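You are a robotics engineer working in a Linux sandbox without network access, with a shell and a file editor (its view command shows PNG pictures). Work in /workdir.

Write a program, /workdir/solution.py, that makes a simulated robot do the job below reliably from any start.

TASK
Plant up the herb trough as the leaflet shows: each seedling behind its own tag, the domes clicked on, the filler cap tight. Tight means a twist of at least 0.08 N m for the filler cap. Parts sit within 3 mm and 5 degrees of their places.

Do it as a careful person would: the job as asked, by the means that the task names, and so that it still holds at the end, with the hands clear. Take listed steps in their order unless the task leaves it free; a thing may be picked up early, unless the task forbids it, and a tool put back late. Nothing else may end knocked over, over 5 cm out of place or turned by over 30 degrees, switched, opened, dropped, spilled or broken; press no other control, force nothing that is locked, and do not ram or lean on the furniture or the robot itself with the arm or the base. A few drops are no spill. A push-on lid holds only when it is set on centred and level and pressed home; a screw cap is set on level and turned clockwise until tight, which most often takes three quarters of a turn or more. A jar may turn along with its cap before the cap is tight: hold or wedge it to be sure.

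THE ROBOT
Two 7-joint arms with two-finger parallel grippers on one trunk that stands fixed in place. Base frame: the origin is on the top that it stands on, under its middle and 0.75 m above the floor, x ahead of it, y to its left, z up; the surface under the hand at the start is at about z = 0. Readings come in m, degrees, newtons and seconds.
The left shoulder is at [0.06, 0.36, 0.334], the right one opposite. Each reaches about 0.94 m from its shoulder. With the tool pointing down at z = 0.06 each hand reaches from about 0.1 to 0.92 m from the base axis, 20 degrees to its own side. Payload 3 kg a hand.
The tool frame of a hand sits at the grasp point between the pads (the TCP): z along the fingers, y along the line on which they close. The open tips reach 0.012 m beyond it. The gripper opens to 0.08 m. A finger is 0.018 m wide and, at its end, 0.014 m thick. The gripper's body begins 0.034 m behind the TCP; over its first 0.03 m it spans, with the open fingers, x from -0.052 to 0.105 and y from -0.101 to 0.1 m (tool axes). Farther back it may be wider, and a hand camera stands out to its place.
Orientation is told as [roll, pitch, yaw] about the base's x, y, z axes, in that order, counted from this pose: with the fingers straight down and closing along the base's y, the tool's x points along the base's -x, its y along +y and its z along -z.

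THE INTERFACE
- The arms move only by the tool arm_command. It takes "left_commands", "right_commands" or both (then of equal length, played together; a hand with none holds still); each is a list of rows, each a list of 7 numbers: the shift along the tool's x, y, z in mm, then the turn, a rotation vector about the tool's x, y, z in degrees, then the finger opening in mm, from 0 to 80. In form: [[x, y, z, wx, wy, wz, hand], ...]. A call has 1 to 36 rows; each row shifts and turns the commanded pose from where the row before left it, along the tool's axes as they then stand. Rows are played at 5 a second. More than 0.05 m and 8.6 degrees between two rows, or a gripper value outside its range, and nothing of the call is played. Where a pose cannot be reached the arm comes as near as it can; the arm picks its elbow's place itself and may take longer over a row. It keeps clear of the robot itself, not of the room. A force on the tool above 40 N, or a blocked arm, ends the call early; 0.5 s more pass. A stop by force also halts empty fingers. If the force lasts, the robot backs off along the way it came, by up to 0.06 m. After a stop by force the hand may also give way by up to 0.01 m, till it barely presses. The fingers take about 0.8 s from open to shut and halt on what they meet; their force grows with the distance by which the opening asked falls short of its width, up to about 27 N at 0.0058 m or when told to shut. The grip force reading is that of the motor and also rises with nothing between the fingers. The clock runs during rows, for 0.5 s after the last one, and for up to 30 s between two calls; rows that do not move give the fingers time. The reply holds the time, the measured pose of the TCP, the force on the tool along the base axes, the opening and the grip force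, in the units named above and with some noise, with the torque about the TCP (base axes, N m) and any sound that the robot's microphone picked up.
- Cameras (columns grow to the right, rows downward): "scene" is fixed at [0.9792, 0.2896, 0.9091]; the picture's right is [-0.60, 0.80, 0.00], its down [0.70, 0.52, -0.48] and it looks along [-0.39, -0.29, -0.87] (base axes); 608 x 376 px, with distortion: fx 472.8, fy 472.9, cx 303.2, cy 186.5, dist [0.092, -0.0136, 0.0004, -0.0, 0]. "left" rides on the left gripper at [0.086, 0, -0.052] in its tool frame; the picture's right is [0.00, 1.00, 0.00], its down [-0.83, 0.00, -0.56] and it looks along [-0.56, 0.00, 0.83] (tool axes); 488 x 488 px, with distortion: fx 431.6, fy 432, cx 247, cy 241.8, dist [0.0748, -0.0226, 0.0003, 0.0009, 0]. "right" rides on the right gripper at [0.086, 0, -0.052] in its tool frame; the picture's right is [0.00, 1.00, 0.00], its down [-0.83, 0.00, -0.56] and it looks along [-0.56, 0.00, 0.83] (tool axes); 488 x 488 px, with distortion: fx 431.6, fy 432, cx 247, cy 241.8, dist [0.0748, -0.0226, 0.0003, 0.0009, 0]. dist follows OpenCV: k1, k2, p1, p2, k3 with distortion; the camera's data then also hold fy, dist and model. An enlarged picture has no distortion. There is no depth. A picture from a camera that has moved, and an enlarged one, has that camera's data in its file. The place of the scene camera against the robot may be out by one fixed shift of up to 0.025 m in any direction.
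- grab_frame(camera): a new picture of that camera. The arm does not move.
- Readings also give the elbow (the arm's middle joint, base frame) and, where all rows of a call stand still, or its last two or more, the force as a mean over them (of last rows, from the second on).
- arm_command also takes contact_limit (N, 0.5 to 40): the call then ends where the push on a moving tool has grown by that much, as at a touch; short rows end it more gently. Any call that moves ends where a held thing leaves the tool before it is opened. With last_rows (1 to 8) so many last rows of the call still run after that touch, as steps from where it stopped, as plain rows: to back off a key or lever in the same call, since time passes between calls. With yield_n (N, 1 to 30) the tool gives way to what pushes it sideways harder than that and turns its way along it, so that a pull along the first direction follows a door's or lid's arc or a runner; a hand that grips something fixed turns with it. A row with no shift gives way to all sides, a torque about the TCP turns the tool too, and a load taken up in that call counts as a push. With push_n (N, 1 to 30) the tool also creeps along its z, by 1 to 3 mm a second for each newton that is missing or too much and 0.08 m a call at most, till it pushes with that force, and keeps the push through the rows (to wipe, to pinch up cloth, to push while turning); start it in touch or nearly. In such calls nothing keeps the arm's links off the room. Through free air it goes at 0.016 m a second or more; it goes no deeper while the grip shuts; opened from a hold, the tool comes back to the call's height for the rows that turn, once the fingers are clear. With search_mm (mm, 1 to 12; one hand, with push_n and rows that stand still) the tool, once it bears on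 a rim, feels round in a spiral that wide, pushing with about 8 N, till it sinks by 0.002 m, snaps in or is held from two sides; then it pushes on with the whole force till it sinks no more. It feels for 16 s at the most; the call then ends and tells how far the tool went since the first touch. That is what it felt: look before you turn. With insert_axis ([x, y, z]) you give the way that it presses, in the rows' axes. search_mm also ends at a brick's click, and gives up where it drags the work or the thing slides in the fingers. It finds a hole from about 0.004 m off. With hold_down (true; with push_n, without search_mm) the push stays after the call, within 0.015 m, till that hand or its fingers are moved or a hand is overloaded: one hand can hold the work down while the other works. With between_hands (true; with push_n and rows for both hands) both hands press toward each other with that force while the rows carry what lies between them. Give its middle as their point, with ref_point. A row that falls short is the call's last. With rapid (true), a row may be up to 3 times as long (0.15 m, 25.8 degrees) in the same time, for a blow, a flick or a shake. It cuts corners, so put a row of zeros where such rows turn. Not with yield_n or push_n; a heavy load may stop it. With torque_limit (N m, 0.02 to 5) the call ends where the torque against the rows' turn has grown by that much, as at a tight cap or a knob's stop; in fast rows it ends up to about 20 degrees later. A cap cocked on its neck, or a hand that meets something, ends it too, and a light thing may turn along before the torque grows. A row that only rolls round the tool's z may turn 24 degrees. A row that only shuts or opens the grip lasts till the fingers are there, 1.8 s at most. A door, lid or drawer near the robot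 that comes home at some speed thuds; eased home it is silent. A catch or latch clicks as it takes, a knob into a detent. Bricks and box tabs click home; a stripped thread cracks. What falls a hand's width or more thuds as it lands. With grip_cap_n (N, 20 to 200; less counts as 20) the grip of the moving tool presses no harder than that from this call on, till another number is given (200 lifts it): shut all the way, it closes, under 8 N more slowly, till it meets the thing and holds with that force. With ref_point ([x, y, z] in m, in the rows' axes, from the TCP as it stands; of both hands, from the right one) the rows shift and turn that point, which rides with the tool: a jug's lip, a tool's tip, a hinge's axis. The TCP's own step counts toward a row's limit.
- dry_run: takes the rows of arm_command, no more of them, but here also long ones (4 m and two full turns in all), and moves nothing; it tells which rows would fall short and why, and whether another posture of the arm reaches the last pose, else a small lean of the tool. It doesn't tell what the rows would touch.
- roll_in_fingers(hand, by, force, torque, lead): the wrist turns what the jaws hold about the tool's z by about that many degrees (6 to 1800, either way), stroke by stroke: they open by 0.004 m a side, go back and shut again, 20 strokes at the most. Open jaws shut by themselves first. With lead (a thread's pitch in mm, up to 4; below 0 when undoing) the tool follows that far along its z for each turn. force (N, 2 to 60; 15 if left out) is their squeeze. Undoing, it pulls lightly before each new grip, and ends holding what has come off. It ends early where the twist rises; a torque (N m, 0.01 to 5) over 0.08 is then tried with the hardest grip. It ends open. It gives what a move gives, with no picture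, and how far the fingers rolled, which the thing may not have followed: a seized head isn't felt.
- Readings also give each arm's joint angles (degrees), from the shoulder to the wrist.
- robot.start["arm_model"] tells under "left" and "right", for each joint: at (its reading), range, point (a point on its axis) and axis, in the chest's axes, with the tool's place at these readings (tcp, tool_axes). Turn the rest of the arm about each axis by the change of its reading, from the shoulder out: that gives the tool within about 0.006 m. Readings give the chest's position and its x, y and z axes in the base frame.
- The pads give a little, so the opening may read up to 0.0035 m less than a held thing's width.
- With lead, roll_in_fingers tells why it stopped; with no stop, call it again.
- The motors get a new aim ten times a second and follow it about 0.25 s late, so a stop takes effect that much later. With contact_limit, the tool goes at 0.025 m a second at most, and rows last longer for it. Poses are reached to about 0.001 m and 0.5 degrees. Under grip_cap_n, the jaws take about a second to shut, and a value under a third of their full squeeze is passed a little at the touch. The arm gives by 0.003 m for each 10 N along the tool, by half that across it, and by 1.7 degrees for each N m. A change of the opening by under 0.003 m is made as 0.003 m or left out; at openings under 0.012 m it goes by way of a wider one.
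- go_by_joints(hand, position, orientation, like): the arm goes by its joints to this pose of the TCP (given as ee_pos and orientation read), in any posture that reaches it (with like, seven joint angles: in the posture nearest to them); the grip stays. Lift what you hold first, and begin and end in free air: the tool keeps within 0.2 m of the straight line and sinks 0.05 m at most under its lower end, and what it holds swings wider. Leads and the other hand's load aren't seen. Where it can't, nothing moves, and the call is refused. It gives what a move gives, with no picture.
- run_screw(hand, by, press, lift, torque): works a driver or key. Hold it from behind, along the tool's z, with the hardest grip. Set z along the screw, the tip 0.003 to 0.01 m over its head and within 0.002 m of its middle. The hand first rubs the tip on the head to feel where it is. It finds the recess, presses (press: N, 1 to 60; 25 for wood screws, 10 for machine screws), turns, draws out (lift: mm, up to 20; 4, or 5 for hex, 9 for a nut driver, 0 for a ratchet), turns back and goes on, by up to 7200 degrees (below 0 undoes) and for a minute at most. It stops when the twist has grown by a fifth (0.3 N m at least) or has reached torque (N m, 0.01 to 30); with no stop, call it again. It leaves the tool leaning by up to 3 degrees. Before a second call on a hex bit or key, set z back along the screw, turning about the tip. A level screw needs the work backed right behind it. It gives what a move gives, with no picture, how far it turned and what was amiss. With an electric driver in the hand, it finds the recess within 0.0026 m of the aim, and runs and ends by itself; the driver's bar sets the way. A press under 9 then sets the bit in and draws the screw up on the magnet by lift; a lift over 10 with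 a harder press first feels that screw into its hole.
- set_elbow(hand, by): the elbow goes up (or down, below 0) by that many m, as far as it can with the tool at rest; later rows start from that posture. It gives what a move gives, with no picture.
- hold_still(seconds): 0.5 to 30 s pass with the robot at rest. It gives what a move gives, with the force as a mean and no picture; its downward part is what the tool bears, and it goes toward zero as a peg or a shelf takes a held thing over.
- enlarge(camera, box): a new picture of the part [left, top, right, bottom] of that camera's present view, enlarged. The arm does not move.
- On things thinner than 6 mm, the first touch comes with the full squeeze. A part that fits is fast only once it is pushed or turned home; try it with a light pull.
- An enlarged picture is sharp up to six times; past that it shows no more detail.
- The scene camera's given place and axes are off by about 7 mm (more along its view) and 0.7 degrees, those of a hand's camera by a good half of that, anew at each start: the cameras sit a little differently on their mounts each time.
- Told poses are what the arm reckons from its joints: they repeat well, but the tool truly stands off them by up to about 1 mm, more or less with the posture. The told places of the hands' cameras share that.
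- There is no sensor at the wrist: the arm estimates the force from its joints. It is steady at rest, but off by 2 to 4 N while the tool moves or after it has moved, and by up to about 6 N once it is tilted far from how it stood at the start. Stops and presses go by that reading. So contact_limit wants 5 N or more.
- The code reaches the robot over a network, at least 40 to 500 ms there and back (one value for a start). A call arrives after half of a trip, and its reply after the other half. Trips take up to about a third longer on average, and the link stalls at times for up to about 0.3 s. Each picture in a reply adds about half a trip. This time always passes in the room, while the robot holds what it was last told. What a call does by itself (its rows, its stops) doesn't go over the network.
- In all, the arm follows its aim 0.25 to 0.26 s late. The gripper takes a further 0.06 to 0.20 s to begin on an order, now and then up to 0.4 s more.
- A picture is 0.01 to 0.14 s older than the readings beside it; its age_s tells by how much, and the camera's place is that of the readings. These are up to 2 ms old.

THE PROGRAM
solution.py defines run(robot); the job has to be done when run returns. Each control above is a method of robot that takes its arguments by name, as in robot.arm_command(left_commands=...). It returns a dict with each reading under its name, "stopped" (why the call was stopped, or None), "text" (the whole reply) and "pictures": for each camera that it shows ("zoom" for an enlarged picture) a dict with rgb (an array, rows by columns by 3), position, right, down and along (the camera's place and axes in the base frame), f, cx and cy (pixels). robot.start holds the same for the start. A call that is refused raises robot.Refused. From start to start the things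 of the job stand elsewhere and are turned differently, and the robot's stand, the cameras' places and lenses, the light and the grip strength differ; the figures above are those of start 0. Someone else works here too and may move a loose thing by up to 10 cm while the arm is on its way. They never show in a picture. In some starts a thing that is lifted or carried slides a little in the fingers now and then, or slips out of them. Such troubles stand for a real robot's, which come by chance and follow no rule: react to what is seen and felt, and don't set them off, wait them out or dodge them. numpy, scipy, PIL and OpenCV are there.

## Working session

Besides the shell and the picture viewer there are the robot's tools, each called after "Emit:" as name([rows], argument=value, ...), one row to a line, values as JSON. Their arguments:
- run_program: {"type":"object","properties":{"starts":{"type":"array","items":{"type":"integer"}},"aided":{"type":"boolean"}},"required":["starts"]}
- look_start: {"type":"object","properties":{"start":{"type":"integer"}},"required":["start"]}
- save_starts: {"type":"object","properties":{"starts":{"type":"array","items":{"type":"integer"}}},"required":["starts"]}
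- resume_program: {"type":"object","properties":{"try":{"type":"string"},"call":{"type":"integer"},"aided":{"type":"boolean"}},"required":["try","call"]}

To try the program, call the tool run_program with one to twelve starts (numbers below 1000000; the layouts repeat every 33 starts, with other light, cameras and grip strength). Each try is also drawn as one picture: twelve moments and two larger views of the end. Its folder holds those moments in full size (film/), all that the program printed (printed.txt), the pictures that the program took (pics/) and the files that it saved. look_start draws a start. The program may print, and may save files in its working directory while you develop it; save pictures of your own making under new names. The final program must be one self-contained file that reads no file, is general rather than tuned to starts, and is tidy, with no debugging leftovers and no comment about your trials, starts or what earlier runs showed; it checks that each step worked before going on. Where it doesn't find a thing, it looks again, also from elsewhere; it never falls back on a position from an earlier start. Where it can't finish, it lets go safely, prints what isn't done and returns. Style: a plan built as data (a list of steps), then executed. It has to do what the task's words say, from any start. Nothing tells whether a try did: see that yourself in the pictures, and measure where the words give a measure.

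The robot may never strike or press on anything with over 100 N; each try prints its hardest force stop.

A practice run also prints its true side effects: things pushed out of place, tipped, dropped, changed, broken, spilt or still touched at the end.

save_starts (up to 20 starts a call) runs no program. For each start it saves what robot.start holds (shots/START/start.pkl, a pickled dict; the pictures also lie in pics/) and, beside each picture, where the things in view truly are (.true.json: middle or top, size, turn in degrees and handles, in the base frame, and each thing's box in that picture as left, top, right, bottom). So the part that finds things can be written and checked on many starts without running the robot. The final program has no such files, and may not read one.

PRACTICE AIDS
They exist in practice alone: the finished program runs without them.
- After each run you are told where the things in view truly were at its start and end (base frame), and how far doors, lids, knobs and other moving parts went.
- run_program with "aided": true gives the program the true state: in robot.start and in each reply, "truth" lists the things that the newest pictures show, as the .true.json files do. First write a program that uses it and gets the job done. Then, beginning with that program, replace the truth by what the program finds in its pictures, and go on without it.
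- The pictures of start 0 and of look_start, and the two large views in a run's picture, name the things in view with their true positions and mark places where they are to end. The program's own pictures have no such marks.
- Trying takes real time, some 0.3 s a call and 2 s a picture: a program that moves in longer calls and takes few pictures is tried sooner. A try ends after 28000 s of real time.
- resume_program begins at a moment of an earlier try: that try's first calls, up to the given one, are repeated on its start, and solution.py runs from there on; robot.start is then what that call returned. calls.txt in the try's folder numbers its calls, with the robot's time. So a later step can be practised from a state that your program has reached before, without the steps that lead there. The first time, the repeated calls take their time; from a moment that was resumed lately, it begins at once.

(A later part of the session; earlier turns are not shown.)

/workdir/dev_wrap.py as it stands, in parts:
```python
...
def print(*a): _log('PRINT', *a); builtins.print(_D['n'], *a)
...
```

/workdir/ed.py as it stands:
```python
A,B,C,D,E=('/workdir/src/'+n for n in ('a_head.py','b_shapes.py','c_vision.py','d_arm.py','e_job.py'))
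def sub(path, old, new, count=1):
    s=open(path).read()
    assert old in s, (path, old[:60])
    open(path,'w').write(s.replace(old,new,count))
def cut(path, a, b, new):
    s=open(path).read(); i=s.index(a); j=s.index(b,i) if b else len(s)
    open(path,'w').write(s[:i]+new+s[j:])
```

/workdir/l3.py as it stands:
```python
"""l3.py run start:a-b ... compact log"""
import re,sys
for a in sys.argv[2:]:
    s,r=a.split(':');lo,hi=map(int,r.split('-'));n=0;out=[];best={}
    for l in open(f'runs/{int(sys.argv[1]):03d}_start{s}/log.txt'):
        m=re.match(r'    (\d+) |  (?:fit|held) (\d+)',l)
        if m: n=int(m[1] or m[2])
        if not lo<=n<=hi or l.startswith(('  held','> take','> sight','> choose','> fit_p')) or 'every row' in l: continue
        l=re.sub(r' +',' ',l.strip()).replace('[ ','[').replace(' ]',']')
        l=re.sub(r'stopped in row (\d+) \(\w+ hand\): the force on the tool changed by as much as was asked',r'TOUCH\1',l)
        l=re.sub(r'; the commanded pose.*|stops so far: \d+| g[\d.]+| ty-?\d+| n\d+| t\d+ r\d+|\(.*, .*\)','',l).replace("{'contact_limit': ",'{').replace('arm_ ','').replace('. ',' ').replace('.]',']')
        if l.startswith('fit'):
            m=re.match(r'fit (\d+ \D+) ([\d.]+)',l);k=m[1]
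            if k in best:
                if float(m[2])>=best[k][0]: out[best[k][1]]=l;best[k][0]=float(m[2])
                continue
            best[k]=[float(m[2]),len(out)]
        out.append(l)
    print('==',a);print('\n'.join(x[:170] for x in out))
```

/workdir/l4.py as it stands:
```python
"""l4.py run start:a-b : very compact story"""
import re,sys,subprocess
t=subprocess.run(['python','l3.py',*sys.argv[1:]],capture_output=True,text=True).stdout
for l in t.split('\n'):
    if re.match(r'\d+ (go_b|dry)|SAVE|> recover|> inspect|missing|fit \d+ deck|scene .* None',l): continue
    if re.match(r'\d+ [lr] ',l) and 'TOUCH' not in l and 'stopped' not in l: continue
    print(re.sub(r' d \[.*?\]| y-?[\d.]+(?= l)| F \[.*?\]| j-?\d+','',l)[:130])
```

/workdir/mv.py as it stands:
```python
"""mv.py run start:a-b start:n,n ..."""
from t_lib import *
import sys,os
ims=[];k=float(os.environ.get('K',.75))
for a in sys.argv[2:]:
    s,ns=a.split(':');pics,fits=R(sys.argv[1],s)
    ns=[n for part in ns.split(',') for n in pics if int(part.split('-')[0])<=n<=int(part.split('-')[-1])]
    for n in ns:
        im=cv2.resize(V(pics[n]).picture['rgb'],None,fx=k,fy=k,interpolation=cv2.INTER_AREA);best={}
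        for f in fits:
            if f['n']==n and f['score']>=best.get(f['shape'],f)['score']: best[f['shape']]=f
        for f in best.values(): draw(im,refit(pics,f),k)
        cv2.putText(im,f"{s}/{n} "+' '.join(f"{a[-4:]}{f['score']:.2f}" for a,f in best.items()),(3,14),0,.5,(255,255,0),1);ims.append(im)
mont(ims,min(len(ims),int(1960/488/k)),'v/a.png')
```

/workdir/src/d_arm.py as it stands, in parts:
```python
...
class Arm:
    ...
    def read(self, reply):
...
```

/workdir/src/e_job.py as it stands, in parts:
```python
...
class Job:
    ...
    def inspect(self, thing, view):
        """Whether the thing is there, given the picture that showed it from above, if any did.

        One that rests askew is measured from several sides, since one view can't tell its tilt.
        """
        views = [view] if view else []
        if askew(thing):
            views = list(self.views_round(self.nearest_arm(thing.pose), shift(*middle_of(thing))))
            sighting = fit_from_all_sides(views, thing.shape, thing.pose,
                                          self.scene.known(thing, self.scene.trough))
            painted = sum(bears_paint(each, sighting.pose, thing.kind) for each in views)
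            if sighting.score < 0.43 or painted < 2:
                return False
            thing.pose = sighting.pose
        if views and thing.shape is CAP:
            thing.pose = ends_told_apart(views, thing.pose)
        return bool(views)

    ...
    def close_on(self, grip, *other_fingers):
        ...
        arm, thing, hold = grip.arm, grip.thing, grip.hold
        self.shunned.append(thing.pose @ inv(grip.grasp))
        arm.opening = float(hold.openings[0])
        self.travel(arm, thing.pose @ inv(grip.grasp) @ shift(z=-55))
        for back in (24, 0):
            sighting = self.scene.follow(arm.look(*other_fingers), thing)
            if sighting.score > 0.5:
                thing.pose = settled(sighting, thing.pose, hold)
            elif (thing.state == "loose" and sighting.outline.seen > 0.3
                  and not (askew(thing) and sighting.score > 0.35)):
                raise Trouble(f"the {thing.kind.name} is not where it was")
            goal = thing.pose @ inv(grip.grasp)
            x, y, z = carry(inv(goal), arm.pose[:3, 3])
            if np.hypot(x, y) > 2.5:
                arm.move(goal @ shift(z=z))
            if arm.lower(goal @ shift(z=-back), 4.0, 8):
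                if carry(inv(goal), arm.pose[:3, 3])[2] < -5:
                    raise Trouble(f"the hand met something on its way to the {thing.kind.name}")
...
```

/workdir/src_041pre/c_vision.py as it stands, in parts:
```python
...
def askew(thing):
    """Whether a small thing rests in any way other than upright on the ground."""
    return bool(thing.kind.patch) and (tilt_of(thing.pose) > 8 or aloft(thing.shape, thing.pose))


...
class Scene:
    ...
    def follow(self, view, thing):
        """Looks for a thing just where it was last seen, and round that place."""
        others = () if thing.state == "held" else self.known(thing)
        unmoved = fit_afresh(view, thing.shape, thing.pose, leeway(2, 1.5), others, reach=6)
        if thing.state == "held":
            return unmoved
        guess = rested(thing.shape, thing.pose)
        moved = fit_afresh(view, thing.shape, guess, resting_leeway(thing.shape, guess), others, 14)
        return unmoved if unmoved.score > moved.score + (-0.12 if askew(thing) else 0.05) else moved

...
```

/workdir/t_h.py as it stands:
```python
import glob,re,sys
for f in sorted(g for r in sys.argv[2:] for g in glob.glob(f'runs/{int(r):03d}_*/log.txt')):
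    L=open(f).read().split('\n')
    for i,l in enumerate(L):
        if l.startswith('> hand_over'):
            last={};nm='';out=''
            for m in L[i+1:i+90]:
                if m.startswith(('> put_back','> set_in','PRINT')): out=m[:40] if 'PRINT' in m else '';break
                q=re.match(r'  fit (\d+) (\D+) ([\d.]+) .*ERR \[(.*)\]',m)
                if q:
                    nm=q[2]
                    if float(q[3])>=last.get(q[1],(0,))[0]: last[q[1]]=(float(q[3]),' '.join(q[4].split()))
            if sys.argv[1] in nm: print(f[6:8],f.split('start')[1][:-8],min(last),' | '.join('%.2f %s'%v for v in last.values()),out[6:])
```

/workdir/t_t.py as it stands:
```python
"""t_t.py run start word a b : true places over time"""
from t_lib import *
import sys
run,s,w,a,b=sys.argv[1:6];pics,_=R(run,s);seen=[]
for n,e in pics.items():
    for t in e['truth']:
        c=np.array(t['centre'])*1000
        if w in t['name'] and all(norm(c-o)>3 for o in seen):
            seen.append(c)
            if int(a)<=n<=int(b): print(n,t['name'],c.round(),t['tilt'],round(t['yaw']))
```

```bash
cd /workdir && python l4.py 41 25:408-660 | head -100; python t_t.py 41 25 "kale seed" 400 700
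```

```text
== 25:408-660
fit 408 pinched 0.93 0.72 [531.8 230.2 50] l[-0.2 -0.2] ERR [-0.3 -0.7 1.5] tt0
> set_in left red kale seedling
PRINT DEV DROP 7 0.80
PRINT red kale seedling: dropped
fit 411 pinched 0.26 0.89 [522 40.8 146.3] l[0.2 -0.3] ERR [2.9 10.7 88.8] tt69
scene red kale seedling [523.4 55.8 84.1] l[63.8 -11.4]
fit 420 basil seedling 0.86 1.00 [522.9 57 78.4] l[68.4 -12] ERR [-1.2 -2 0.4] tt69
> make_room red kale seedling
> pick right red kale seedling at8 lean75
fit 431 basil seedling 0.98 1.00 [524 56.4 78] l[64 -12.1] ERR [-0.3 -1.7 2.2] tt69
fit 434 basil seedling 0.98 1.00 [524.1 57.4 77.9] l[68.1 -12.6] ERR [-0.2 -1.6 0.1] tt69
441 r 6 {30} [521.1 41.2 101.2] [0 6.1 79.4] w31.0 stopped in row 4 (right hand): the held thing left the tool
fit 443 pinched 0.84 0.59 [524.3 56.8 113.8] l[67.5 -12.8] ERR [-0.1 -2.1 1.2] tt67
> set_down right
445 r 4 [507.6 -329.6 86.1] [-11.4 -14.6 -57.3] w31.0 stopped in row 2 (right hand): the held thing left the tool
PRINT red kale seedling: stopped in row 2 (right hand): the held thing left the tool
446 r 4 [507.7 -329.2 106.7] [-11.2 -14.6 -57.2] w30.8 stopped in row 2 (right hand): the held thing left the tool
fit 447 pinched 0.68 0.64 [515.7 -346.1 100.2] l[-76.1 -43.2] ERR [-0.8 1.3 0.5] tt88
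> put_back right
> set_down right
fit 450 pinched 0.92 0.60 [523.3 58.1 113.7] l[67.9 -13.2] ERR [-0.3 -1.8 1.9] tt70
fit 452 pinched 0.91 0.63 [524.6 57.4 87.6] l[68.1 -12.5] ERR [0.3 -2.5 0.8] tt70
454 r 15 {6} [522.4 42.4 86.8] [-0.2 3.4 79.6] w31.0 TOUCH15
fit 464 basil seedling 0.85 1.00 [523 56.7 76] l[63.5 -11.8] ERR [-1.2 -2.3 0.5] tt65
> make_room red kale seedling
> pick right red kale seedling at8 lean75
fit 476 basil seedling 0.98 1.00 [523.9 55.8 75.8] l[58.5 -11.2] ERR [-0.2 -1.9 2.8] tt65
fit 479 basil seedling 0.97 1.00 [524.3 57 75.8] l[62.8 -12.7] ERR [-0.3 -1.8 0.5] tt65
fit 488 pinched 0.88 0.63 [524.2 56.9 119.8] l[62.1 -12.6] ERR [0.6 -1.7 0.9] tt63
> set_down right
fit 491 pinched 0.68 0.63 [515.8 -347 54.1] l[-77.3 -44.7] ERR [-0.9 0.3 0.5] tt89
fit 493 pinched 0.66 0.64 [515.7 -347 31.6] l[-77.5 -44.8] ERR [-0.1 0.2 0.8] tt90
495 r 16 {6} [507 -329.3 24.4] [-11.2 -15.1 -57.1] w30.4 TOUCH16
scene red kale seedling [514.7 -347.4 22.8] l[-79.1 -45.8]
fit 501 basil seedling 0.84 1.00 [514.7 -347.2 21.7] l[-77.7 -45] ERR [-1.1 1 -0.2] tt90
> pick right red kale seedling at8 lean105
fit 510 basil seedling 0.76 1.00 [515.5 -349 21.6] l[-76.1 -43.9] ERR [-0.3 -0.7 0.8] tt90
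fit 513 basil seedling 0.77 1.00 [515.6 -349.2 20.6] l[-75.1 -43.7] ERR [-0.2 -1 0.3] tt90
fit 522 pinched 0.89 0.34 [515.2 -347 63.3] l[-61.7 -36.1] ERR [0.1 -1.3 7.3] tt90
> hand_over right
fit 524 pinched 0.99 0.34 [520.5 -186.8 236.5] l[-37.9 -0.2] ERR [0.4 -6.5 5.4] tt56
fit 528 basil seedling 0.30 0.64 [521.3 -185.9 236.5] l[-39 0] ERR [1.3 -4.1 5] tt56
fit 530 basil seedling 0.26 0.62 [518.1 -184.3 233.7] l[-39.3 -0.7] ERR [-2.2 -0.3 5.1] tt59
fit 549 pinched 0.46 0.75 [531.7 -184.4 242.3] l[-36.8 -17.7] ERR [13.7 -67.8 187.1] tt0
PRINT red kale seedling: the red kale seedling has slipped out of the fingers
scene filler cap [549 -234.7 3.6] l[-1.1 -0.7]
scene red kale seedling [447.8 -246.8 22.4] l[-78.5 41.2]
fit 560 basil seedling 0.96 1.00 [447.4 -247.1 21.6] l[-79.8 41.6] ERR [0.9 0.9 -0.4] tt90
> pick right red kale seedling at8 lean105
fit 571 basil seedling 0.62 1.00 [447.3 -247.6 22] l[-80.2 41.8] ERR [0.9 0.4 -0.3] tt90
fit 573 basil seedling 0.70 1.00 [447.5 -247.7 22] l[-79.9 41.7] ERR [1.1 0.2 -0.1] tt90
fit 582 pinched 0.94 0.48 [448 -247.5 66.5] l[-80 41.6] ERR [1.5 0.5 -0.6] tt90
> hand_over right
fit 584 pinched 0.90 0.48 [518.5 -186.5 239.4] l[-52.7 0.4] ERR [0.7 1.6 1.4] tt53
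fit 588 basil seedling 1.00 0.67 [519 -187.3 239.5] l[-52.7 -1] ERR [0.6 0.7 1.6] tt53
fit 590 basil seedling 0.97 0.68 [519 -187 239.4] l[-52.9 -1.8] ERR [0.1 1.1 1.4] tt53
fit 599 pinched 1.00 0.75 [518.4 -187.3 239.7] l[-52.7 -1.6] ERR [-0.4 0.8 0.8] tt52
> put_back left
> set_down left
fit 604 pinched 1.00 0.73 [520.5 360.4 40.4] l[-0.2 0.3] ERR [-0.3 -0.5 1.9] tt1
fit 606 pinched 1.00 0.74 [520.1 360.3 15.7] l[-0.2 -0.3] ERR [-0 -0.6 2.2] tt2
scene red kale seedling [520 360.2 5.9] l[-0 -0]
> pick left red kale seedling at28.5 lean0
fit 618 basil seedling 0.91 1.00 [519.9 361 5.6] l[0.3 0.2] ERR [-0 -0.2 2.1] tt0
fit 620 basil seedling 0.80 1.00 [520 360.6 5.6] l[0.1 0.1] ERR [0 -0.5 2.1] tt0
fit 629 pinched 1.00 0.72 [518.6 360.6 50.4] l[0.1 0.3] ERR [-0.2 -0.4 1.9] tt0
> set_in left red kale seedling
fit 631 pinched 0.93 0.73 [522.2 40.6 100.1] l[0 -0] ERR [-0.8 -0.4 1.6] tt1
fit 631 pot 0.92 0.66 [520.1 42.1 22.5] l[-0 -0] ERR [-0.9 -0.9 1] tt0
fit 633 pinched 0.90 0.72 [520.5 42.2 80.9] l[0.2 -0] ERR [-0.5 -0.9 1.4] tt1
fit 633 pot 0.95 0.57 [520.2 42.2 22.6] l[-0 -0] ERR [-0.9 -0.8 1.1] tt0
> check_seated left red kale seedling red kale seedling
fit 637 basil seedling 0.89 0.37 [520.4 42.8 49.2] l[-0.9 0.4] ERR [-0.3 0.3 2.7] tt0
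STEP 11 dome call 637
> pick left dome at72 lean0
fit 643 dome 0.92 1.00 [423.4 228.1 5.7] l[-0.1 0.1] ERR [-0.5 0.2 0] tt0
fit 645 dome 0.94 1.00 [423.4 228.3 6.6] l[-0.3 0.3] ERR [-0.3 0.5 0.9] tt0
fit 650 knob 0.92 0.41 [423.9 228.2 50.8] l[0.1 -0] ERR [-0.1 0.1 0.1] tt0
> set_in left dome
PRINT DEV DROP 11 0.57
PRINT dome: dropped
fit 653 knob 0.15 0.39 [513.5 -97.1 183.4] l[0.3 -0.7] ERR [98 -158.3 195.6] tt120
scene dome [448.6 60.2 58.3] l[10.1 -124.1]

408 red kale seedling [532. 231.  80.] 0 -51
411 red kale seedling [519.  30.  89.] 69 -70
443 red kale seedling [519.  30. 124.] 67 -78
447 red kale seedling [ 501. -320.  101.] 88 -155
452 red kale seedling [519.  31.  98.] 70 -75
488 red kale seedling [518.  31. 133.] 63 -85
491 red kale seedling [ 501. -320.   54.] 89 -152
493 red kale seedling [ 500. -320.   31.] 90 -151
499 red kale seedling [ 500. -321.   22.] 90 30
522 red kale seedling [ 500. -320.   66.] 90 30
524 red kale seedling [ 520. -161.  256.] 56 75
530 red kale seedling [ 520. -164.  253.] 59 73
549 red kale seedling [ 461. -220.   22.] 90 152
582 red kale seedling [ 461. -220.   67.] 90 153
599 red kale seedling [ 518. -163.  258.] 52 -117
604 red kale seedling [521. 361.  70.] 1 88
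606 red kale seedling [520. 361.  45.] 2 88
613 red kale seedling [520. 361.  35.] 0 89
629 red kale seedling [519. 361.  80.] 0 88
631 red kale seedling [523.  41. 130.] 1 165
633 red kale seedling [521.  43. 111.] 1 166
637 red kale seedling [521.  43.  78.] 0 166
```

Emit:
resume_program(try="041_start25", call=640)

```text
start 25: the program ran to its end; ended at 1601 s after 1 calls; force stops 0; side effects: none; picture: runs/045_start25/film.png
truly, at the start (base frame, m): herb trough middle [0.525, -0.008, 0.031], turned 85.0 degrees; pot deck middle [0.497, -0.406, 0.025], turned 180.0 degrees; wick pot middle [0.655, -0.158, 0.027], turned -145.0 degrees; basil seedling middle [0.519, 0.312, 0.036], turned 89.0 degrees; basil tag middle [0.6, 0.396, 0.025], turned 89.0 degrees; wick pot middle [0.532, -0.277, 0.032], turned 88.0 degrees; chive seedling middle [0.522, 0.38, 0.038], turned 152.0 degrees; chive tag middle [0.599, 0.226, 0.025], turned 89.0 degrees; wick pot middle [0.412, -0.239, 0.032], turned 72.0 degrees; red kale seedling middle [0.533, 0.232, 0.035], turned -51.0 degrees; red kale tag middle [0.599, 0.311, 0.025], turned 89.0 degrees; filler cap middle [0.534, -0.208, 0.013], turned 88.0 degrees; clear dome middle [0.424, 0.228, 0.047], turned 89.0 degrees; clear dome middle [0.424, 0.313, 0.047], turned 89.0 degrees; clear dome middle [0.425, 0.398, 0.047], turned 89.0 degrees; herb trough leaflet middle [0.227, -0.037, 0.133], turned 87.0 degrees
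truly, at the end (base frame, m): herb trough middle [0.525, -0.008, 0.031], turned 85.0 degrees; pot deck middle [0.525, -0.008, 0.067], turned 85.0 degrees; wick pot middle [0.508, -0.097, 0.048], turned 161.0 degrees; basil seedling middle [0.509, -0.098, 0.079], turned 106.0 degrees; basil tag middle [0.6, 0.396, 0.025], turned 89.0 degrees; wick pot middle [0.521, 0.043, 0.048], turned 151.0 degrees; chive seedling middle [0.515, -0.027, 0.081], turned -16.0 degrees; chive tag middle [0.599, 0.226, 0.025], turned 89.0 degrees; wick pot middle [0.514, -0.027, 0.048], turned 113.0 degrees; red kale seedling middle [0.521, 0.043, 0.078], turned 166.0 degrees; red kale tag middle [0.599, 0.311, 0.025], turned 89.0 degrees; filler cap middle [0.548, -0.234, 0.013], turned 105.0 degrees; clear dome middle [0.424, 0.228, 0.047], turned 89.0 degrees; clear dome middle [0.425, 0.398, 0.047], turned 89.0 degrees; parts tray middle [0.51, 0.312, 0.012], turned 89.0 degrees; herb trough leaflet middle [0.227, -0.037, 0.133], turned 87.0 degrees
```

```bash
cd /workdir && for k in dome seed pot cap tag; do echo "== $k"; python t_h.py $k 32 33 34 35 36 37 38 39 40 41 | sed -E 's/ -?[0-9.]+ -?[0-9.]+ -?[0-9.]+( \||( [a-z]|$| $))/\1/g' | cut -c1-110 | tr '\n' ';' ; echo; done
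```

```text
== dome
32 0 376 0.69 | 0.74 | 0.61 | 0.56 ;32 11 496 0.71 | 0.95 | 0.90 | 0.90 ;32 14 393 0.53 | 0.93 | 0.93 | 0.88 ;32 18 366 0.80 | 0.94 | 0.69 | 0.70 ;32 22 357 0.83 | 0.94 | 0.66 | 0.73 ;32 22 396 0.56 | 0.95 | 0.91 | 0.78 ;32 28 346 0.81 | 0.85 | 0.84 | 0.67 ;32 28 453 0.57 | 0.95 | 0.87 | 0.68 ;32 4 364 0.79 | 0.83 | 0.91 | 0.66 ;32 5 386 0.73 | 0.95 | 0.90 | 0.66 ;32 9 386 0.59 | 0.97 | 0.88 | 0.60 ;39 20 410 0.59 | 0.96 | 0.88 | 0.58 ;39 22 256 0.64 | 0.93 | 0.90 | 0.70 ;39 22 326 0.67 | 0.89 | 0.70 | 0.67 ;39 22 443 0.61 | 0.96 | 0.91 | 0.82 ;39 22 549 0.62 | 0.94 | 0.93 | 0.85 ;39 32 241 0.63 | 0.81 | 0.93 dome: the fingers did not close on;39 32 371 0.56 | 0.96 | 0.93 dome: the fingers did not close on;39 32 477 0.55 | 0.87 | 0.65 | 0.66 ;39 32 621 0.64 | 0.94 | 0.95 | 0.82 ;39 32 740 0.61 | 0.92 | 0.89 | 0.64 ;40 25 436 0.55 | 0.32 | 0.28 dome: the hand met something on it;41 21 1318 0.77 | 0.91 | 0.78 | 0.59 ;41 23 966 0.65 | 1.00 | 0.96 | 0.71 ;41 25 786 0.50 | 0.64 | 0.85 | 0.73 ;
== seed

== pot
33 6 235 0.89 | 0.83 | 0.80 | 0.74 ;38 57 195 0.86 | 0.84 | 0.84 | 0.71 ;39 12 410 0.92 | 0.92 | 0.80 | 0.67 ;39 5 359 0.90 | 0.83 | 0.82 | 0.75 ;41 21 169 0.96 | 0.88 | 0.82 | 0.70 ;
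== cap
33 1 169 0.78 | 1.00 | 1.00 | 0.92 ;39 5 182 0.98 | 1.00 | 0.93 | 0.95 ;40 12 173 0.90 | 0.98 | 0.99 | 0.93 ;
== tag
33 16 122 0.86 | 0.75 | 0.87 | 0.87 ;33 16 314 0.90 | 0.99 | 1.00 | 0.88 ;34 26 512 0.93 | 1.00 | 1.00 | 1.00 ;34 27 415 0.70 | 0.71 | 0.85 | 1.00 ;34 29 359 0.60 | 0.87 | 1.00 | 1.00 ;34 31 472 0.80 | 0.73 | 0.92 | 1.00 ;
```

Emit:
resume_program(try="041_start25", call=660)

```text
start 25: the program ran to its end; ended at 1665 s after 1 calls; force stops 0; side effects: none; picture: runs/046_start25/film.png
truly, at the start (base frame, m): herb trough middle [0.525, -0.008, 0.031], turned 85.0 degrees; pot deck middle [0.497, -0.406, 0.025], turned 180.0 degrees; wick pot middle [0.655, -0.158, 0.027], turned -145.0 degrees; basil seedling middle [0.519, 0.312, 0.036], turned 89.0 degrees; basil tag middle [0.6, 0.396, 0.025], turned 89.0 degrees; wick pot middle [0.532, -0.277, 0.032], turned 88.0 degrees; chive seedling middle [0.522, 0.38, 0.038], turned 152.0 degrees; chive tag middle [0.599, 0.226, 0.025], turned 89.0 degrees; wick pot middle [0.412, -0.239, 0.032], turned 72.0 degrees; red kale seedling middle [0.533, 0.232, 0.035], turned -51.0 degrees; red kale tag middle [0.599, 0.311, 0.025], turned 89.0 degrees; filler cap middle [0.534, -0.208, 0.013], turned 88.0 degrees; clear dome middle [0.424, 0.228, 0.047], turned 89.0 degrees; clear dome middle [0.424, 0.313, 0.047], turned 89.0 degrees; clear dome middle [0.425, 0.398, 0.047], turned 89.0 degrees; herb trough leaflet middle [0.227, -0.037, 0.133], turned 87.0 degrees
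truly, at the end (base frame, m): herb trough middle [0.525, -0.008, 0.031], turned 85.0 degrees; pot deck middle [0.525, -0.008, 0.067], turned 85.0 degrees; wick pot middle [0.508, -0.097, 0.048], turned 161.0 degrees; basil seedling middle [0.509, -0.098, 0.079], turned 106.0 degrees; basil tag middle [0.6, 0.396, 0.025], turned 89.0 degrees; wick pot middle [0.521, 0.043, 0.048], turned 151.0 degrees; chive seedling middle [0.515, -0.027, 0.081], turned -16.0 degrees; chive tag middle [0.599, 0.226, 0.025], turned 89.0 degrees; wick pot middle [0.514, -0.027, 0.048], turned 113.0 degrees; red kale seedling middle [0.522, 0.043, 0.078], turned 166.0 degrees; red kale tag middle [0.599, 0.311, 0.025], turned 89.0 degrees; filler cap middle [0.548, -0.234, 0.013], turned 105.0 degrees; clear dome middle [0.415, 0.061, 0.029], turned 48.0 degrees; clear dome middle [0.424, 0.313, 0.047], turned 89.0 degrees; clear dome middle [0.425, 0.398, 0.047], turned 89.0 degrees; herb trough leaflet middle [0.227, -0.037, 0.133], turned 87.0 degrees
```

```bash
cd /workdir && python l4.py 41 25:653-840 | grep -v "^fit.*\(pot\|seedling\)" | head -70; python l4.py 41 21:100-200 | head -60
```

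```text
== 25:653-840
fit 653 knob 0.15 0.39 [513.5 -97.1 183.4] l[0.3 -0.7] ERR [98 -158.3 195.6] tt120
scene dome [448.6 60.2 58.3] l[10.1 -124.1]
fit 668 dome 0.86 1.00 [450.2 66.7 51.1] l[19.6 -119] ERR [0.1 -0.1 1] tt120
> make_room dome
PRINT dome: the dome is out of reach
> pick left dome at72 lean0
fit 688 dome 0.98 1.00 [423.8 312.2 5.3] l[0.2 0] ERR [-0.2 -0.9 -0.4] tt0
fit 690 dome 0.92 1.00 [423.7 311.8 5.6] l[-0 0.1] ERR [-0.3 -1.2 -0.1] tt0
fit 695 knob 0.98 0.42 [423.6 311.9 51] l[0.2 0.1] ERR [-0.4 -1.3 0.3] tt0
> set_in left dome
fit 697 knob 1.00 0.42 [508.3 -98.4 143.9] l[-0.3 -0.2] ERR [-0.8 -0.1 1.2] tt0
fit 699 knob 1.00 0.43 [508.1 -98.8 121] l[-0.4 -0.2] ERR [-1.1 0.5 0.3] tt0
fit 701 knob 1.00 0.43 [506.7 -97.2 122.3] l[-0.4 0.3] ERR [-1.1 0.1 0.6] tt0
703 l 17 {6} [507.9 -97.3 148.8] [-0.2 0.4 -79.8] w12.9 TOUCH17
> check_seated left dome dome
fit 708 dome 0.85 1.00 [506.7 -98.3 65.4] l[-1.4 -0.2] ERR [-0.5 -0.3 1.7] tt0
STEP 12 dome call 708
> pick left dome at72 lean0
fit 715 dome 0.99 1.00 [424.1 397.3 6.2] l[-0.2 -0.2] ERR [-1 -0.5 0.5] tt0
fit 717 dome 0.96 1.00 [424 397.4 6.5] l[-0.3 -0.4] ERR [-1.2 -0.4 0.8] tt0
fit 722 knob 1.00 0.44 [422.8 397.6 51.2] l[-0.1 -0] ERR [-1.3 -0.4 0.5] tt0
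> set_in left dome
PRINT DEV DROP 12 0.45
PRINT dome: dropped
fit 725 knob 0.00 0.41 [511.9 -28.5 183.1] l[-0.1 0] ERR [4.9 68.6 119.4] tt0
fit 738 dome 0.47 1.00 [514.1 -29.2 37.8] l[-1 -0.9] ERR [6.5 68.5 -25.9] tt0
> pick right dome at72 lean0
fit 748 dome 0.49 0.53 [513.9 -29.5 36.2] l[-1.5 -0.7] ERR [6.4 68.6 -27.5] tt0
fit 750 dome 0.58 0.76 [513.7 -28.1 35.1] l[2.3 -6.5] ERR [2 67.3 -28.9] tt0
PRINT dome: the fingers did not close on the dome
scene dome [450.1 62.3 57.6] l[13.8 -121.8]
fit 765 dome 0.87 1.00 [450.4 66.8 50.6] l[19.8 -118.8] ERR [0.2 -0 0.7] tt120
> pick right dome at22 lean120
fit 776 dome 0.84 0.86 [452 67.2 51.8] l[19.1 -119.5] ERR [2.1 0.7 1.5] tt120
fit 778 dome 0.90 0.77 [452.2 67 51.3] l[18.7 -119.2] ERR [2.1 0.5 1.3] tt120
fit 783 dome 0.44 0.54 [453.4 66.3 95.4] l[10.7 -111.7] ERR [1.4 0.6 4.8] tt119
> hand_over right
fit 786 dome 0.50 0.50 [520.8 44.9 239.6] l[-74.6 -0.1] ERR [0.7 -1.3 -6.4] tt59
fit 790 dome 0.64 0.90 [520.3 49.1 235.6] l[-58.7 -0.1] ERR [0.2 -1.6 0.1] tt59
fit 793 dome 0.85 0.90 [519.8 49.5 233.8] l[-57.7 0.6] ERR [0.2 -1.6 -1.1] tt59
fit 798 dome 0.73 0.57 [519.6 49.4 234.8] l[-57.8 0.7] ERR [0 -0.6 -0.2] tt58
> put_back left
> set_down left
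fit 803 knob 0.64 0.44 [496.9 242.6 28.1] l[-0.1 0.1] ERR [9 -10.4 -3.6] tt23
fit 805 knob 0.63 0.43 [500.2 239.8 16.1] l[-0 0.2] ERR [9.3 -10.2 -3.6] tt22
807 l 16 {6} [501.1 239.9 94.6] [0.2 -0.1 -44.9] w12.9 TOUCH9
scene dome [478.3 262.4 0.7] l[0.3 0.2]
scene dome [423.5 287.6 2.9] l[0.3 0.1]
> pick left dome at72 lean0
fit 817 dome 0.98 1.00 [423.8 288 6.1] l[-0.2 -0.1] ERR [-1.3 -0.8 0.4] tt0
fit 819 dome 0.98 1.00 [423.5 288.6 6.2] l[-0.2 -0.3] ERR [-1.7 -0.3 0.5] tt0
fit 824 knob 0.99 0.43 [423.8 288.3 50.7] l[-0.3 -0.1] ERR [-1.2 0.5 1] tt0
> set_in left dome
fit 826 knob 1.00 0.43 [513.3 -28.1 141.2] l[-0.3 0.1] ERR [-0.7 0.1 0.5] tt0
fit 828 knob 1.00 0.43 [513.1 -28.1 122.6] l[-0.3 0] ERR [-0.8 0.1 0.9] tt0
> check_seated left dome dome
fit 836 dome 0.85 0.95 [513.2 -27.5 65.1] l[-1 -0.1] ERR [-0.9 0.2 1.4] tt0
PRINT All done.

== 21:100-200
> check_seated right pot pot
fit 101 pot 0.93 0.91 [507.3 -105.6 21.9] l[0.4 0] ERR [-0.7 0.2 0.4] tt0
STEP 4 pot call 101
> make_room pot
> pick right pot at45.5 lean45
fit 107 pot 1.00 1.00 [209.2 -361.4 1.4] l[-0.1 -0.1] ERR [0.2 -0.4 0.9] tt0
fit 109 pot 0.99 1.00 [209.4 -361.4 1.2] l[0 0] ERR [0.4 -0.4 0.7] tt0
fit 114 pot 0.79 0.49 [207.8 -360.8 43.5] l[-0.1 0.6] ERR [-1 0.2 -2] tt0
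> set_down right
fit 116 pot 0.85 0.49 [300 -341.1 40.2] l[-0.6 0.3] ERR [-0.8 0.2 -1.3] tt1
fit 118 pot 0.81 0.48 [300.7 -340.3 15.4] l[-0.1 -0.2] ERR [-0.4 -0.3 -1.1] tt2
scene pot [302.9 -339.6 1.6] l[0 -0]
> pick right pot at45.5 lean30
fit 128 pot 1.00 1.00 [302.8 -339.5 1.5] l[0 0.1] ERR [-0.1 -0.5 1] tt0
fit 130 pot 0.91 1.00 [302.7 -339.6 1.3] l[-0.1 -0.1] ERR [-0.4 -0.6 0.8] tt0
fit 135 pot 0.75 0.58 [303.1 -339.4 47] l[-0.1 -0.4] ERR [-0.1 -0.3 1.5] tt0
> set_in right pot
136 r 27 [396.3 -198.7 181.9] [-0.3 25.3 30.4] w13.2 heard: thud | stopped in row 14 (right hand): the held thing left the tool
PRINT pot: stopped in row 14 (right hand): the held thing left the tool
fit 138 pot 0.10 0.47 [398.4 -197.5 174.4] l[2.3 -4.3]
scene pot [297.9 -249.3 51] l[112.1 -93.2]
fit 147 pot 0.85 1.00 [281.6 -267 52.2] l[174.2 35.7]
> pick right pot at9 lean135
fit 159 pot 0.96 1.00 [280.9 -266.8 53] l[148.7 96.8]
fit 161 pot 0.97 1.00 [280 -270.1 52.9] l[-119.9 129.8]
fit 166 pot 0.87 0.42 [281.1 -269.2 98.2] l[-153.2 93.2] ERR [0.3 0.1 0.7] tt180
> hand_over right
fit 169 pot 0.96 0.43 [520.2 -185 241.2] l[-63.1 -2.5] ERR [0.3 -1.4 -1.8] tt68
fit 173 pot 0.88 0.92 [519.7 -185.7 245.4] l[-67.9 -1.3] ERR [0.2 -0.1 0.4] tt68
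fit 175 pot 0.82 0.92 [518.9 -184.9 245.3] l[-67.6 -1] ERR [-0.5 -0.4 0.4] tt68
fit 180 pot 0.70 0.93 [519.3 -185.9 245.9] l[-67.6 -1.8] ERR [-0.3 -0.4 1] tt67
> put_back left
> set_down left
fit 185 pot 0.85 0.93 [639 19.8 39.8] l[-0.4 -0.2] ERR [-1 -1 0.3] tt0
fit 187 pot 0.86 0.93 [639.5 20 13.7] l[-0 0.1] ERR [-0.5 -1 0.2] tt0
scene pot [640.6 19.7 1.2] l[-0.2 -0.1]
> pick left pot at45.5 lean0
fit 198 pot 0.98 1.00 [640.7 20.6 1.3] l[0.2 -0.3] ERR [-0.4 -0.5 0.8] tt0
fit 200 pot 0.89 1.00 [640.4 20.5 0.8] l[-0.2 -0.1] ERR [-0.6 -0.4 0.3] tt0
```

```bash
cd /workdir && cat > t_in.py <<'E'
import glob,re,sys,numpy as np,collections
o=collections.defaultdict(list)
for f in sorted(g for r in sys.argv[1:] for g in glob.glob(f'runs/{int(r):03d}_*/log.txt')):
    L=open(f).read().split('\n')
    for i,l in enumerate(L):
        if l.startswith('> inspect'):
            best=None
            for m in L[i+1:i+90]:
                if m.startswith(('>','PRINT','SAVE','STEP')): break
                q=re.match(r'  fit (\d+) (\D+) ([\d.]+) .*?(ERR \[(.*)\].*)?$',m)
                if q and (best is None or float(q[3])>best[0]): best=(float(q[3]),round(np.linalg.norm([float(x) for x in q[5].split()])) if q[5] else -1,f[6:8]+'/'+f.split('start')[1][:-8]+':'+q[1]);nm=q[2]
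            if best: o[nm.split()[-1]].append(best)
for k,v in o.items(): print(k,len(v),' '.join(f'{a}/{b}'+(f'@{c}' if b>4 or a<.6 else '') for a,b,c in sorted(v) if a<.8 or b>4))
E
python t_in.py 39 40 41; for f in runs/03[2-9]*/log.txt runs/04*/log.txt; do awk -v f=$f '/^> hand_over/{h=1} /^> set_down/{if(h==1)h=2} h==2&&/fit .* knob/{n=$2; s=$4; t=$NF} h==2&&/contact_limit/{if(t)printf "%s:%s %s %s; ", substr(f,6,11),n,s,t; h=0;t=""}' $f; done
```

```text
pot 18 0.7/1 0.71/1 0.72/1 0.74/1 0.75/1 0.77/1 0.79/1 0.79/2
cap 13 0.07/285@40/17:128 0.16/107@40/7:184 0.26/389@40/12:126 0.32/347@40/7:128 0.77/0
dome 62 0.32/198@39/21:324 0.32/199@39/21:268 0.32/199@39/21:341 0.32/200@39/21:395 0.32/201@39/21:306 0.32/203@39/21:448 0.33/199@39/21:360 0.33/200@39/21:251 0.33/200@39/21:431 0.33/201@39/21:284 0.33/201@39/21:377 0.33/201@39/21:414 0.35/202@39/21:232 0.35/428@40/21:511 0.36/35@40/25:515 0.36/202@39/21:211 0.38/338@40/21:568 0.4/260@40/25:394 0.41/304@40/21:703 0.42/76@40/26:580 0.44/77@40/23:625 0.46/76@41/23:924 0.46/77@41/26:624 0.47/74@41/25:738 0.47/411@40/21:495 0.49/308@40/21:834 0.49/309@40/21:789 0.5/36@41/21:1400 0.51/37@41/21:1433 0.52/42@41/21:1467 0.52/308@40/21:812 0.58/306@40/21:851 0.69/81@40/23:652 0.79/1 0.79/2 0.95/76@40/23:668 0.99/82@40/23:684
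seedling 77 0.26/10@41/23:417 0.27/15@41/23:214 0.29/6@41/23:523 0.33/8@41/23:315 0.53/266@40/23:243 0.63/260@40/23:268 0.64/1 0.64/1 0.65/258@41/23:169 0.67/262@40/23:284 0.68/2 0.68/337@40/21:316 0.69/1 0.69/2 0.69/3 0.69/3 0.69/3 0.69/3 0.7/2 0.7/2 0.7/2 0.7/3 0.7/3 0.7/3 0.7/183@41/21:508 0.71/2 0.71/330@40/26:288 0.72/2 0.72/2 0.72/2 0.72/3 0.72/67@41/26:475 0.72/336@40/21:300 0.73/3 0.73/3 0.73/3 0.73/3 0.73/3 0.73/190@40/21:390 0.73/254@40/23:167 0.73/336@40/21:284 0.74/3 0.74/329@40/21:240 0.75/3 0.75/262@40/23:201 0.75/332@40/26:169 0.75/334@40/26:236 0.76/68@40/25:223 0.76/72@41/25:251 0.76/77@40/25:240 0.76/329@41/21:246 0.76/330@41/26:159 0.76/334@40/26:220 0.77/0 0.79/190@40/21:406 0.79/191@40/21:357 0.79/332@40/26:204 0.8/73@40/25:256 0.8/190@40/21:373 0.8/329@40/21:207 0.87/68@40/25:272
034_start29:476 0.55 tt1; 037_start62:419 1.00 0.4]; 037_start64:401 1.00 0.4]; 037_start65:391 1.00 0.3]; 039_start20:429 1.00 tt1; 039_start22:273 1.00 tt5; 039_start22:344 1.00 tt1; 039_start22:461 1.00 tt1; 039_start22:567 1.00 tt1; 039_start32:495 1.00 tt0; 039_start32:639 1.00 tt0; 039_start32:758 1.00 tt2; 041_start21:1336 1.00 tt2; 041_start23:982 1.00 tt1; 041_start25:805 0.63 tt22; 
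```

```bash
cd /workdir && python t_in.py 33 34 35 36 37 38; python - <<'E'
from ed import *
sub(E,"sighting.score < 0.43 or","sighting.score < 0.6 or")
sub(C,'''        if thing.state == "held":
            return unmoved''','''        if thing.state == "held" and unmoved.score > 0.55:
            return unmoved''')
sub(E,'''            elif (thing.state == "loose" and sighting.outline.seen > 0.3
                  and not (askew(thing) and sighting.score > 0.35)):''','''            elif sighting.outline.seen > 0.3 and not (askew(thing) and sighting.score > 0.35):''')
E
cat t_g.py; python l4.py 41 21:612-700 | head -30; K=.8 python mv.py 41 21:626-634
```

```text
seedling 35 0.34/17@34/23:233 0.5/1@34/23:214 0.5/1@34/23:278 0.5/1@34/23:297 0.55/1@34/23:330 0.6/1 0.64/1 0.65/1 0.65/2 0.7/1 0.7/2 0.7/3 0.71/2 0.71/2 0.71/3 0.71/3 0.72/2
tag 66 0.22/49@34/30:420 0.23/74@34/30:465 0.23/74@34/30:489 0.23/76@34/30:443 0.55/3@34/29:255 0.57/3@34/29:291 0.58/2@34/27:271 0.58/2@34/29:279 0.6/2 0.63/19@34/31:266 0.64/19@34/31:295 0.75/1 0.79/0 0.79/0 0.79/1 0.79/1 0.79/1
tag+ 1 
pot 9 0.26/-1@37/57:178 0.26/-1@37/57:220 0.26/-1@37/57:263 0.27/-1@37/57:242 0.28/-1@37/57:135 0.28/-1@37/57:199 0.28/-1@37/57:302 0.29/-1@37/57:283 0.73/0
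dome 3 
from t_lib import *
import sys
run,s,n=map(int,sys.argv[1:4])
pics,fits=R(run,s);ns=[k for k in sorted(pics) if k>=n][:4];f=[f for f in fits if f['n']==n][0]
g=min((t for t in pics[n]['things'] if t[1]==f['shape'] and t[2] is not None),key=lambda t:apart(t[2],f['guess']))[2]
t0=time.time();vs=[V(pics[k]) for k in ns];sg=fit_from_all_sides(vs,SH(f['shape']),g,OT(f))
print(time.time()-t0,sg.score,carry(sg.pose,sg.shape.middle),tilt_of(sg.pose),sg.shape.lowest(sg.pose))
mont([crop(fit(v,sg.shape,sg.pose,leeway(.01,.01),OT(f))) for v in vs],4,'v/a.png')
== 21:612-700
fit 612 pinched 1.00 0.74 [550.5 146.2 50.5] l[-0.2 0.3] ERR [-0.3 -0.7 2] tt0
> set_in left red kale seedling
PRINT DEV DROP 7 0.20
PRINT red kale seedling: dropped
fit 615 pinched 0.36 0.92 [498 -37.9 143] l[-0 -0] ERR [-9 67.1 93.5] tt0
scene red kale seedling [593.2 150.7 24.6] l[75.9 47.1]
fit 627 basil seedling 0.74 1.00 [594 152.1 21.9] l[75.6 49.3] ERR [1.2 -2.3 0.8] tt90
> make_room red kale seedling
> pick left dome at72 lean25
fit 637 dome 1.00 1.00 [456.7 144.5 4.6] l[0 -0.4] ERR [0.4 -1.5 -1.1] tt0
fit 639 dome 0.97 1.00 [456.3 145.1 5.2] l[0.2 -0.2] ERR [0.1 -1 -0.5] tt0
fit 644 knob 1.00 0.51 [456.8 144.6 49.7] l[-0.4 -0.4] ERR [0.5 -1.2 -1] tt0
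> set_down left
fit 646 knob 1.00 0.51 [560.2 199.4 39.3] l[-0.3 -0.1] ERR [0.2 -2.4 -1.4] tt1
fit 648 knob 0.97 0.51 [559.7 199.8 14.6] l[-0 0.1] ERR [0.8 -2.2 -1.1] tt1
650 l 16 {6} [561.2 198.6 92.5] [0.2 26 -59.9] w13.0 TOUCH14
scene dome [558.6 201.2 2.7] l[0 -0.2]
fit 656 basil seedling 0.70 1.00 [594.1 152 22] l[75.6 49.3] ERR [1.3 -2.3 0.9] tt90
> make_room red kale seedling
> pick left dome at72 lean0
fit 666 dome 0.97 1.00 [558.1 201.6 5.9] l[-0.2 -0.1] ERR [-1 -0.2 0.2] tt0
fit 668 dome 0.97 1.00 [558.2 202 6.1] l[-0.3 -0.1] ERR [-0.9 0.2 0.4] tt0
fit 673 knob 1.00 0.42 [557.1 201.2 50.8] l[-0 -0] ERR [-0.9 -0.8 0.1] tt1
> set_down left
fit 675 knob 0.97 0.42 [561.1 260.2 40.5] l[-0.3 -0.1] ERR [-0.9 -0.7 0.8] tt0
fit 677 knob 1.00 0.42 [559.3 260.3 15.1] l[0.1 0.1] ERR [-0.6 -0.8 0.4] tt1
679 l 17 {6} [561.7 260.7 90.2] [-0.1 0.4 -59.9] w12.8 TOUCH16
scene dome [560.8 259 4.5] l[0 0]
fit 685 basil seedling 0.73 1.00 [594 152.1 22.1] l[75.8 49.3] ERR [1.2 -2.3 0.8] tt90
```

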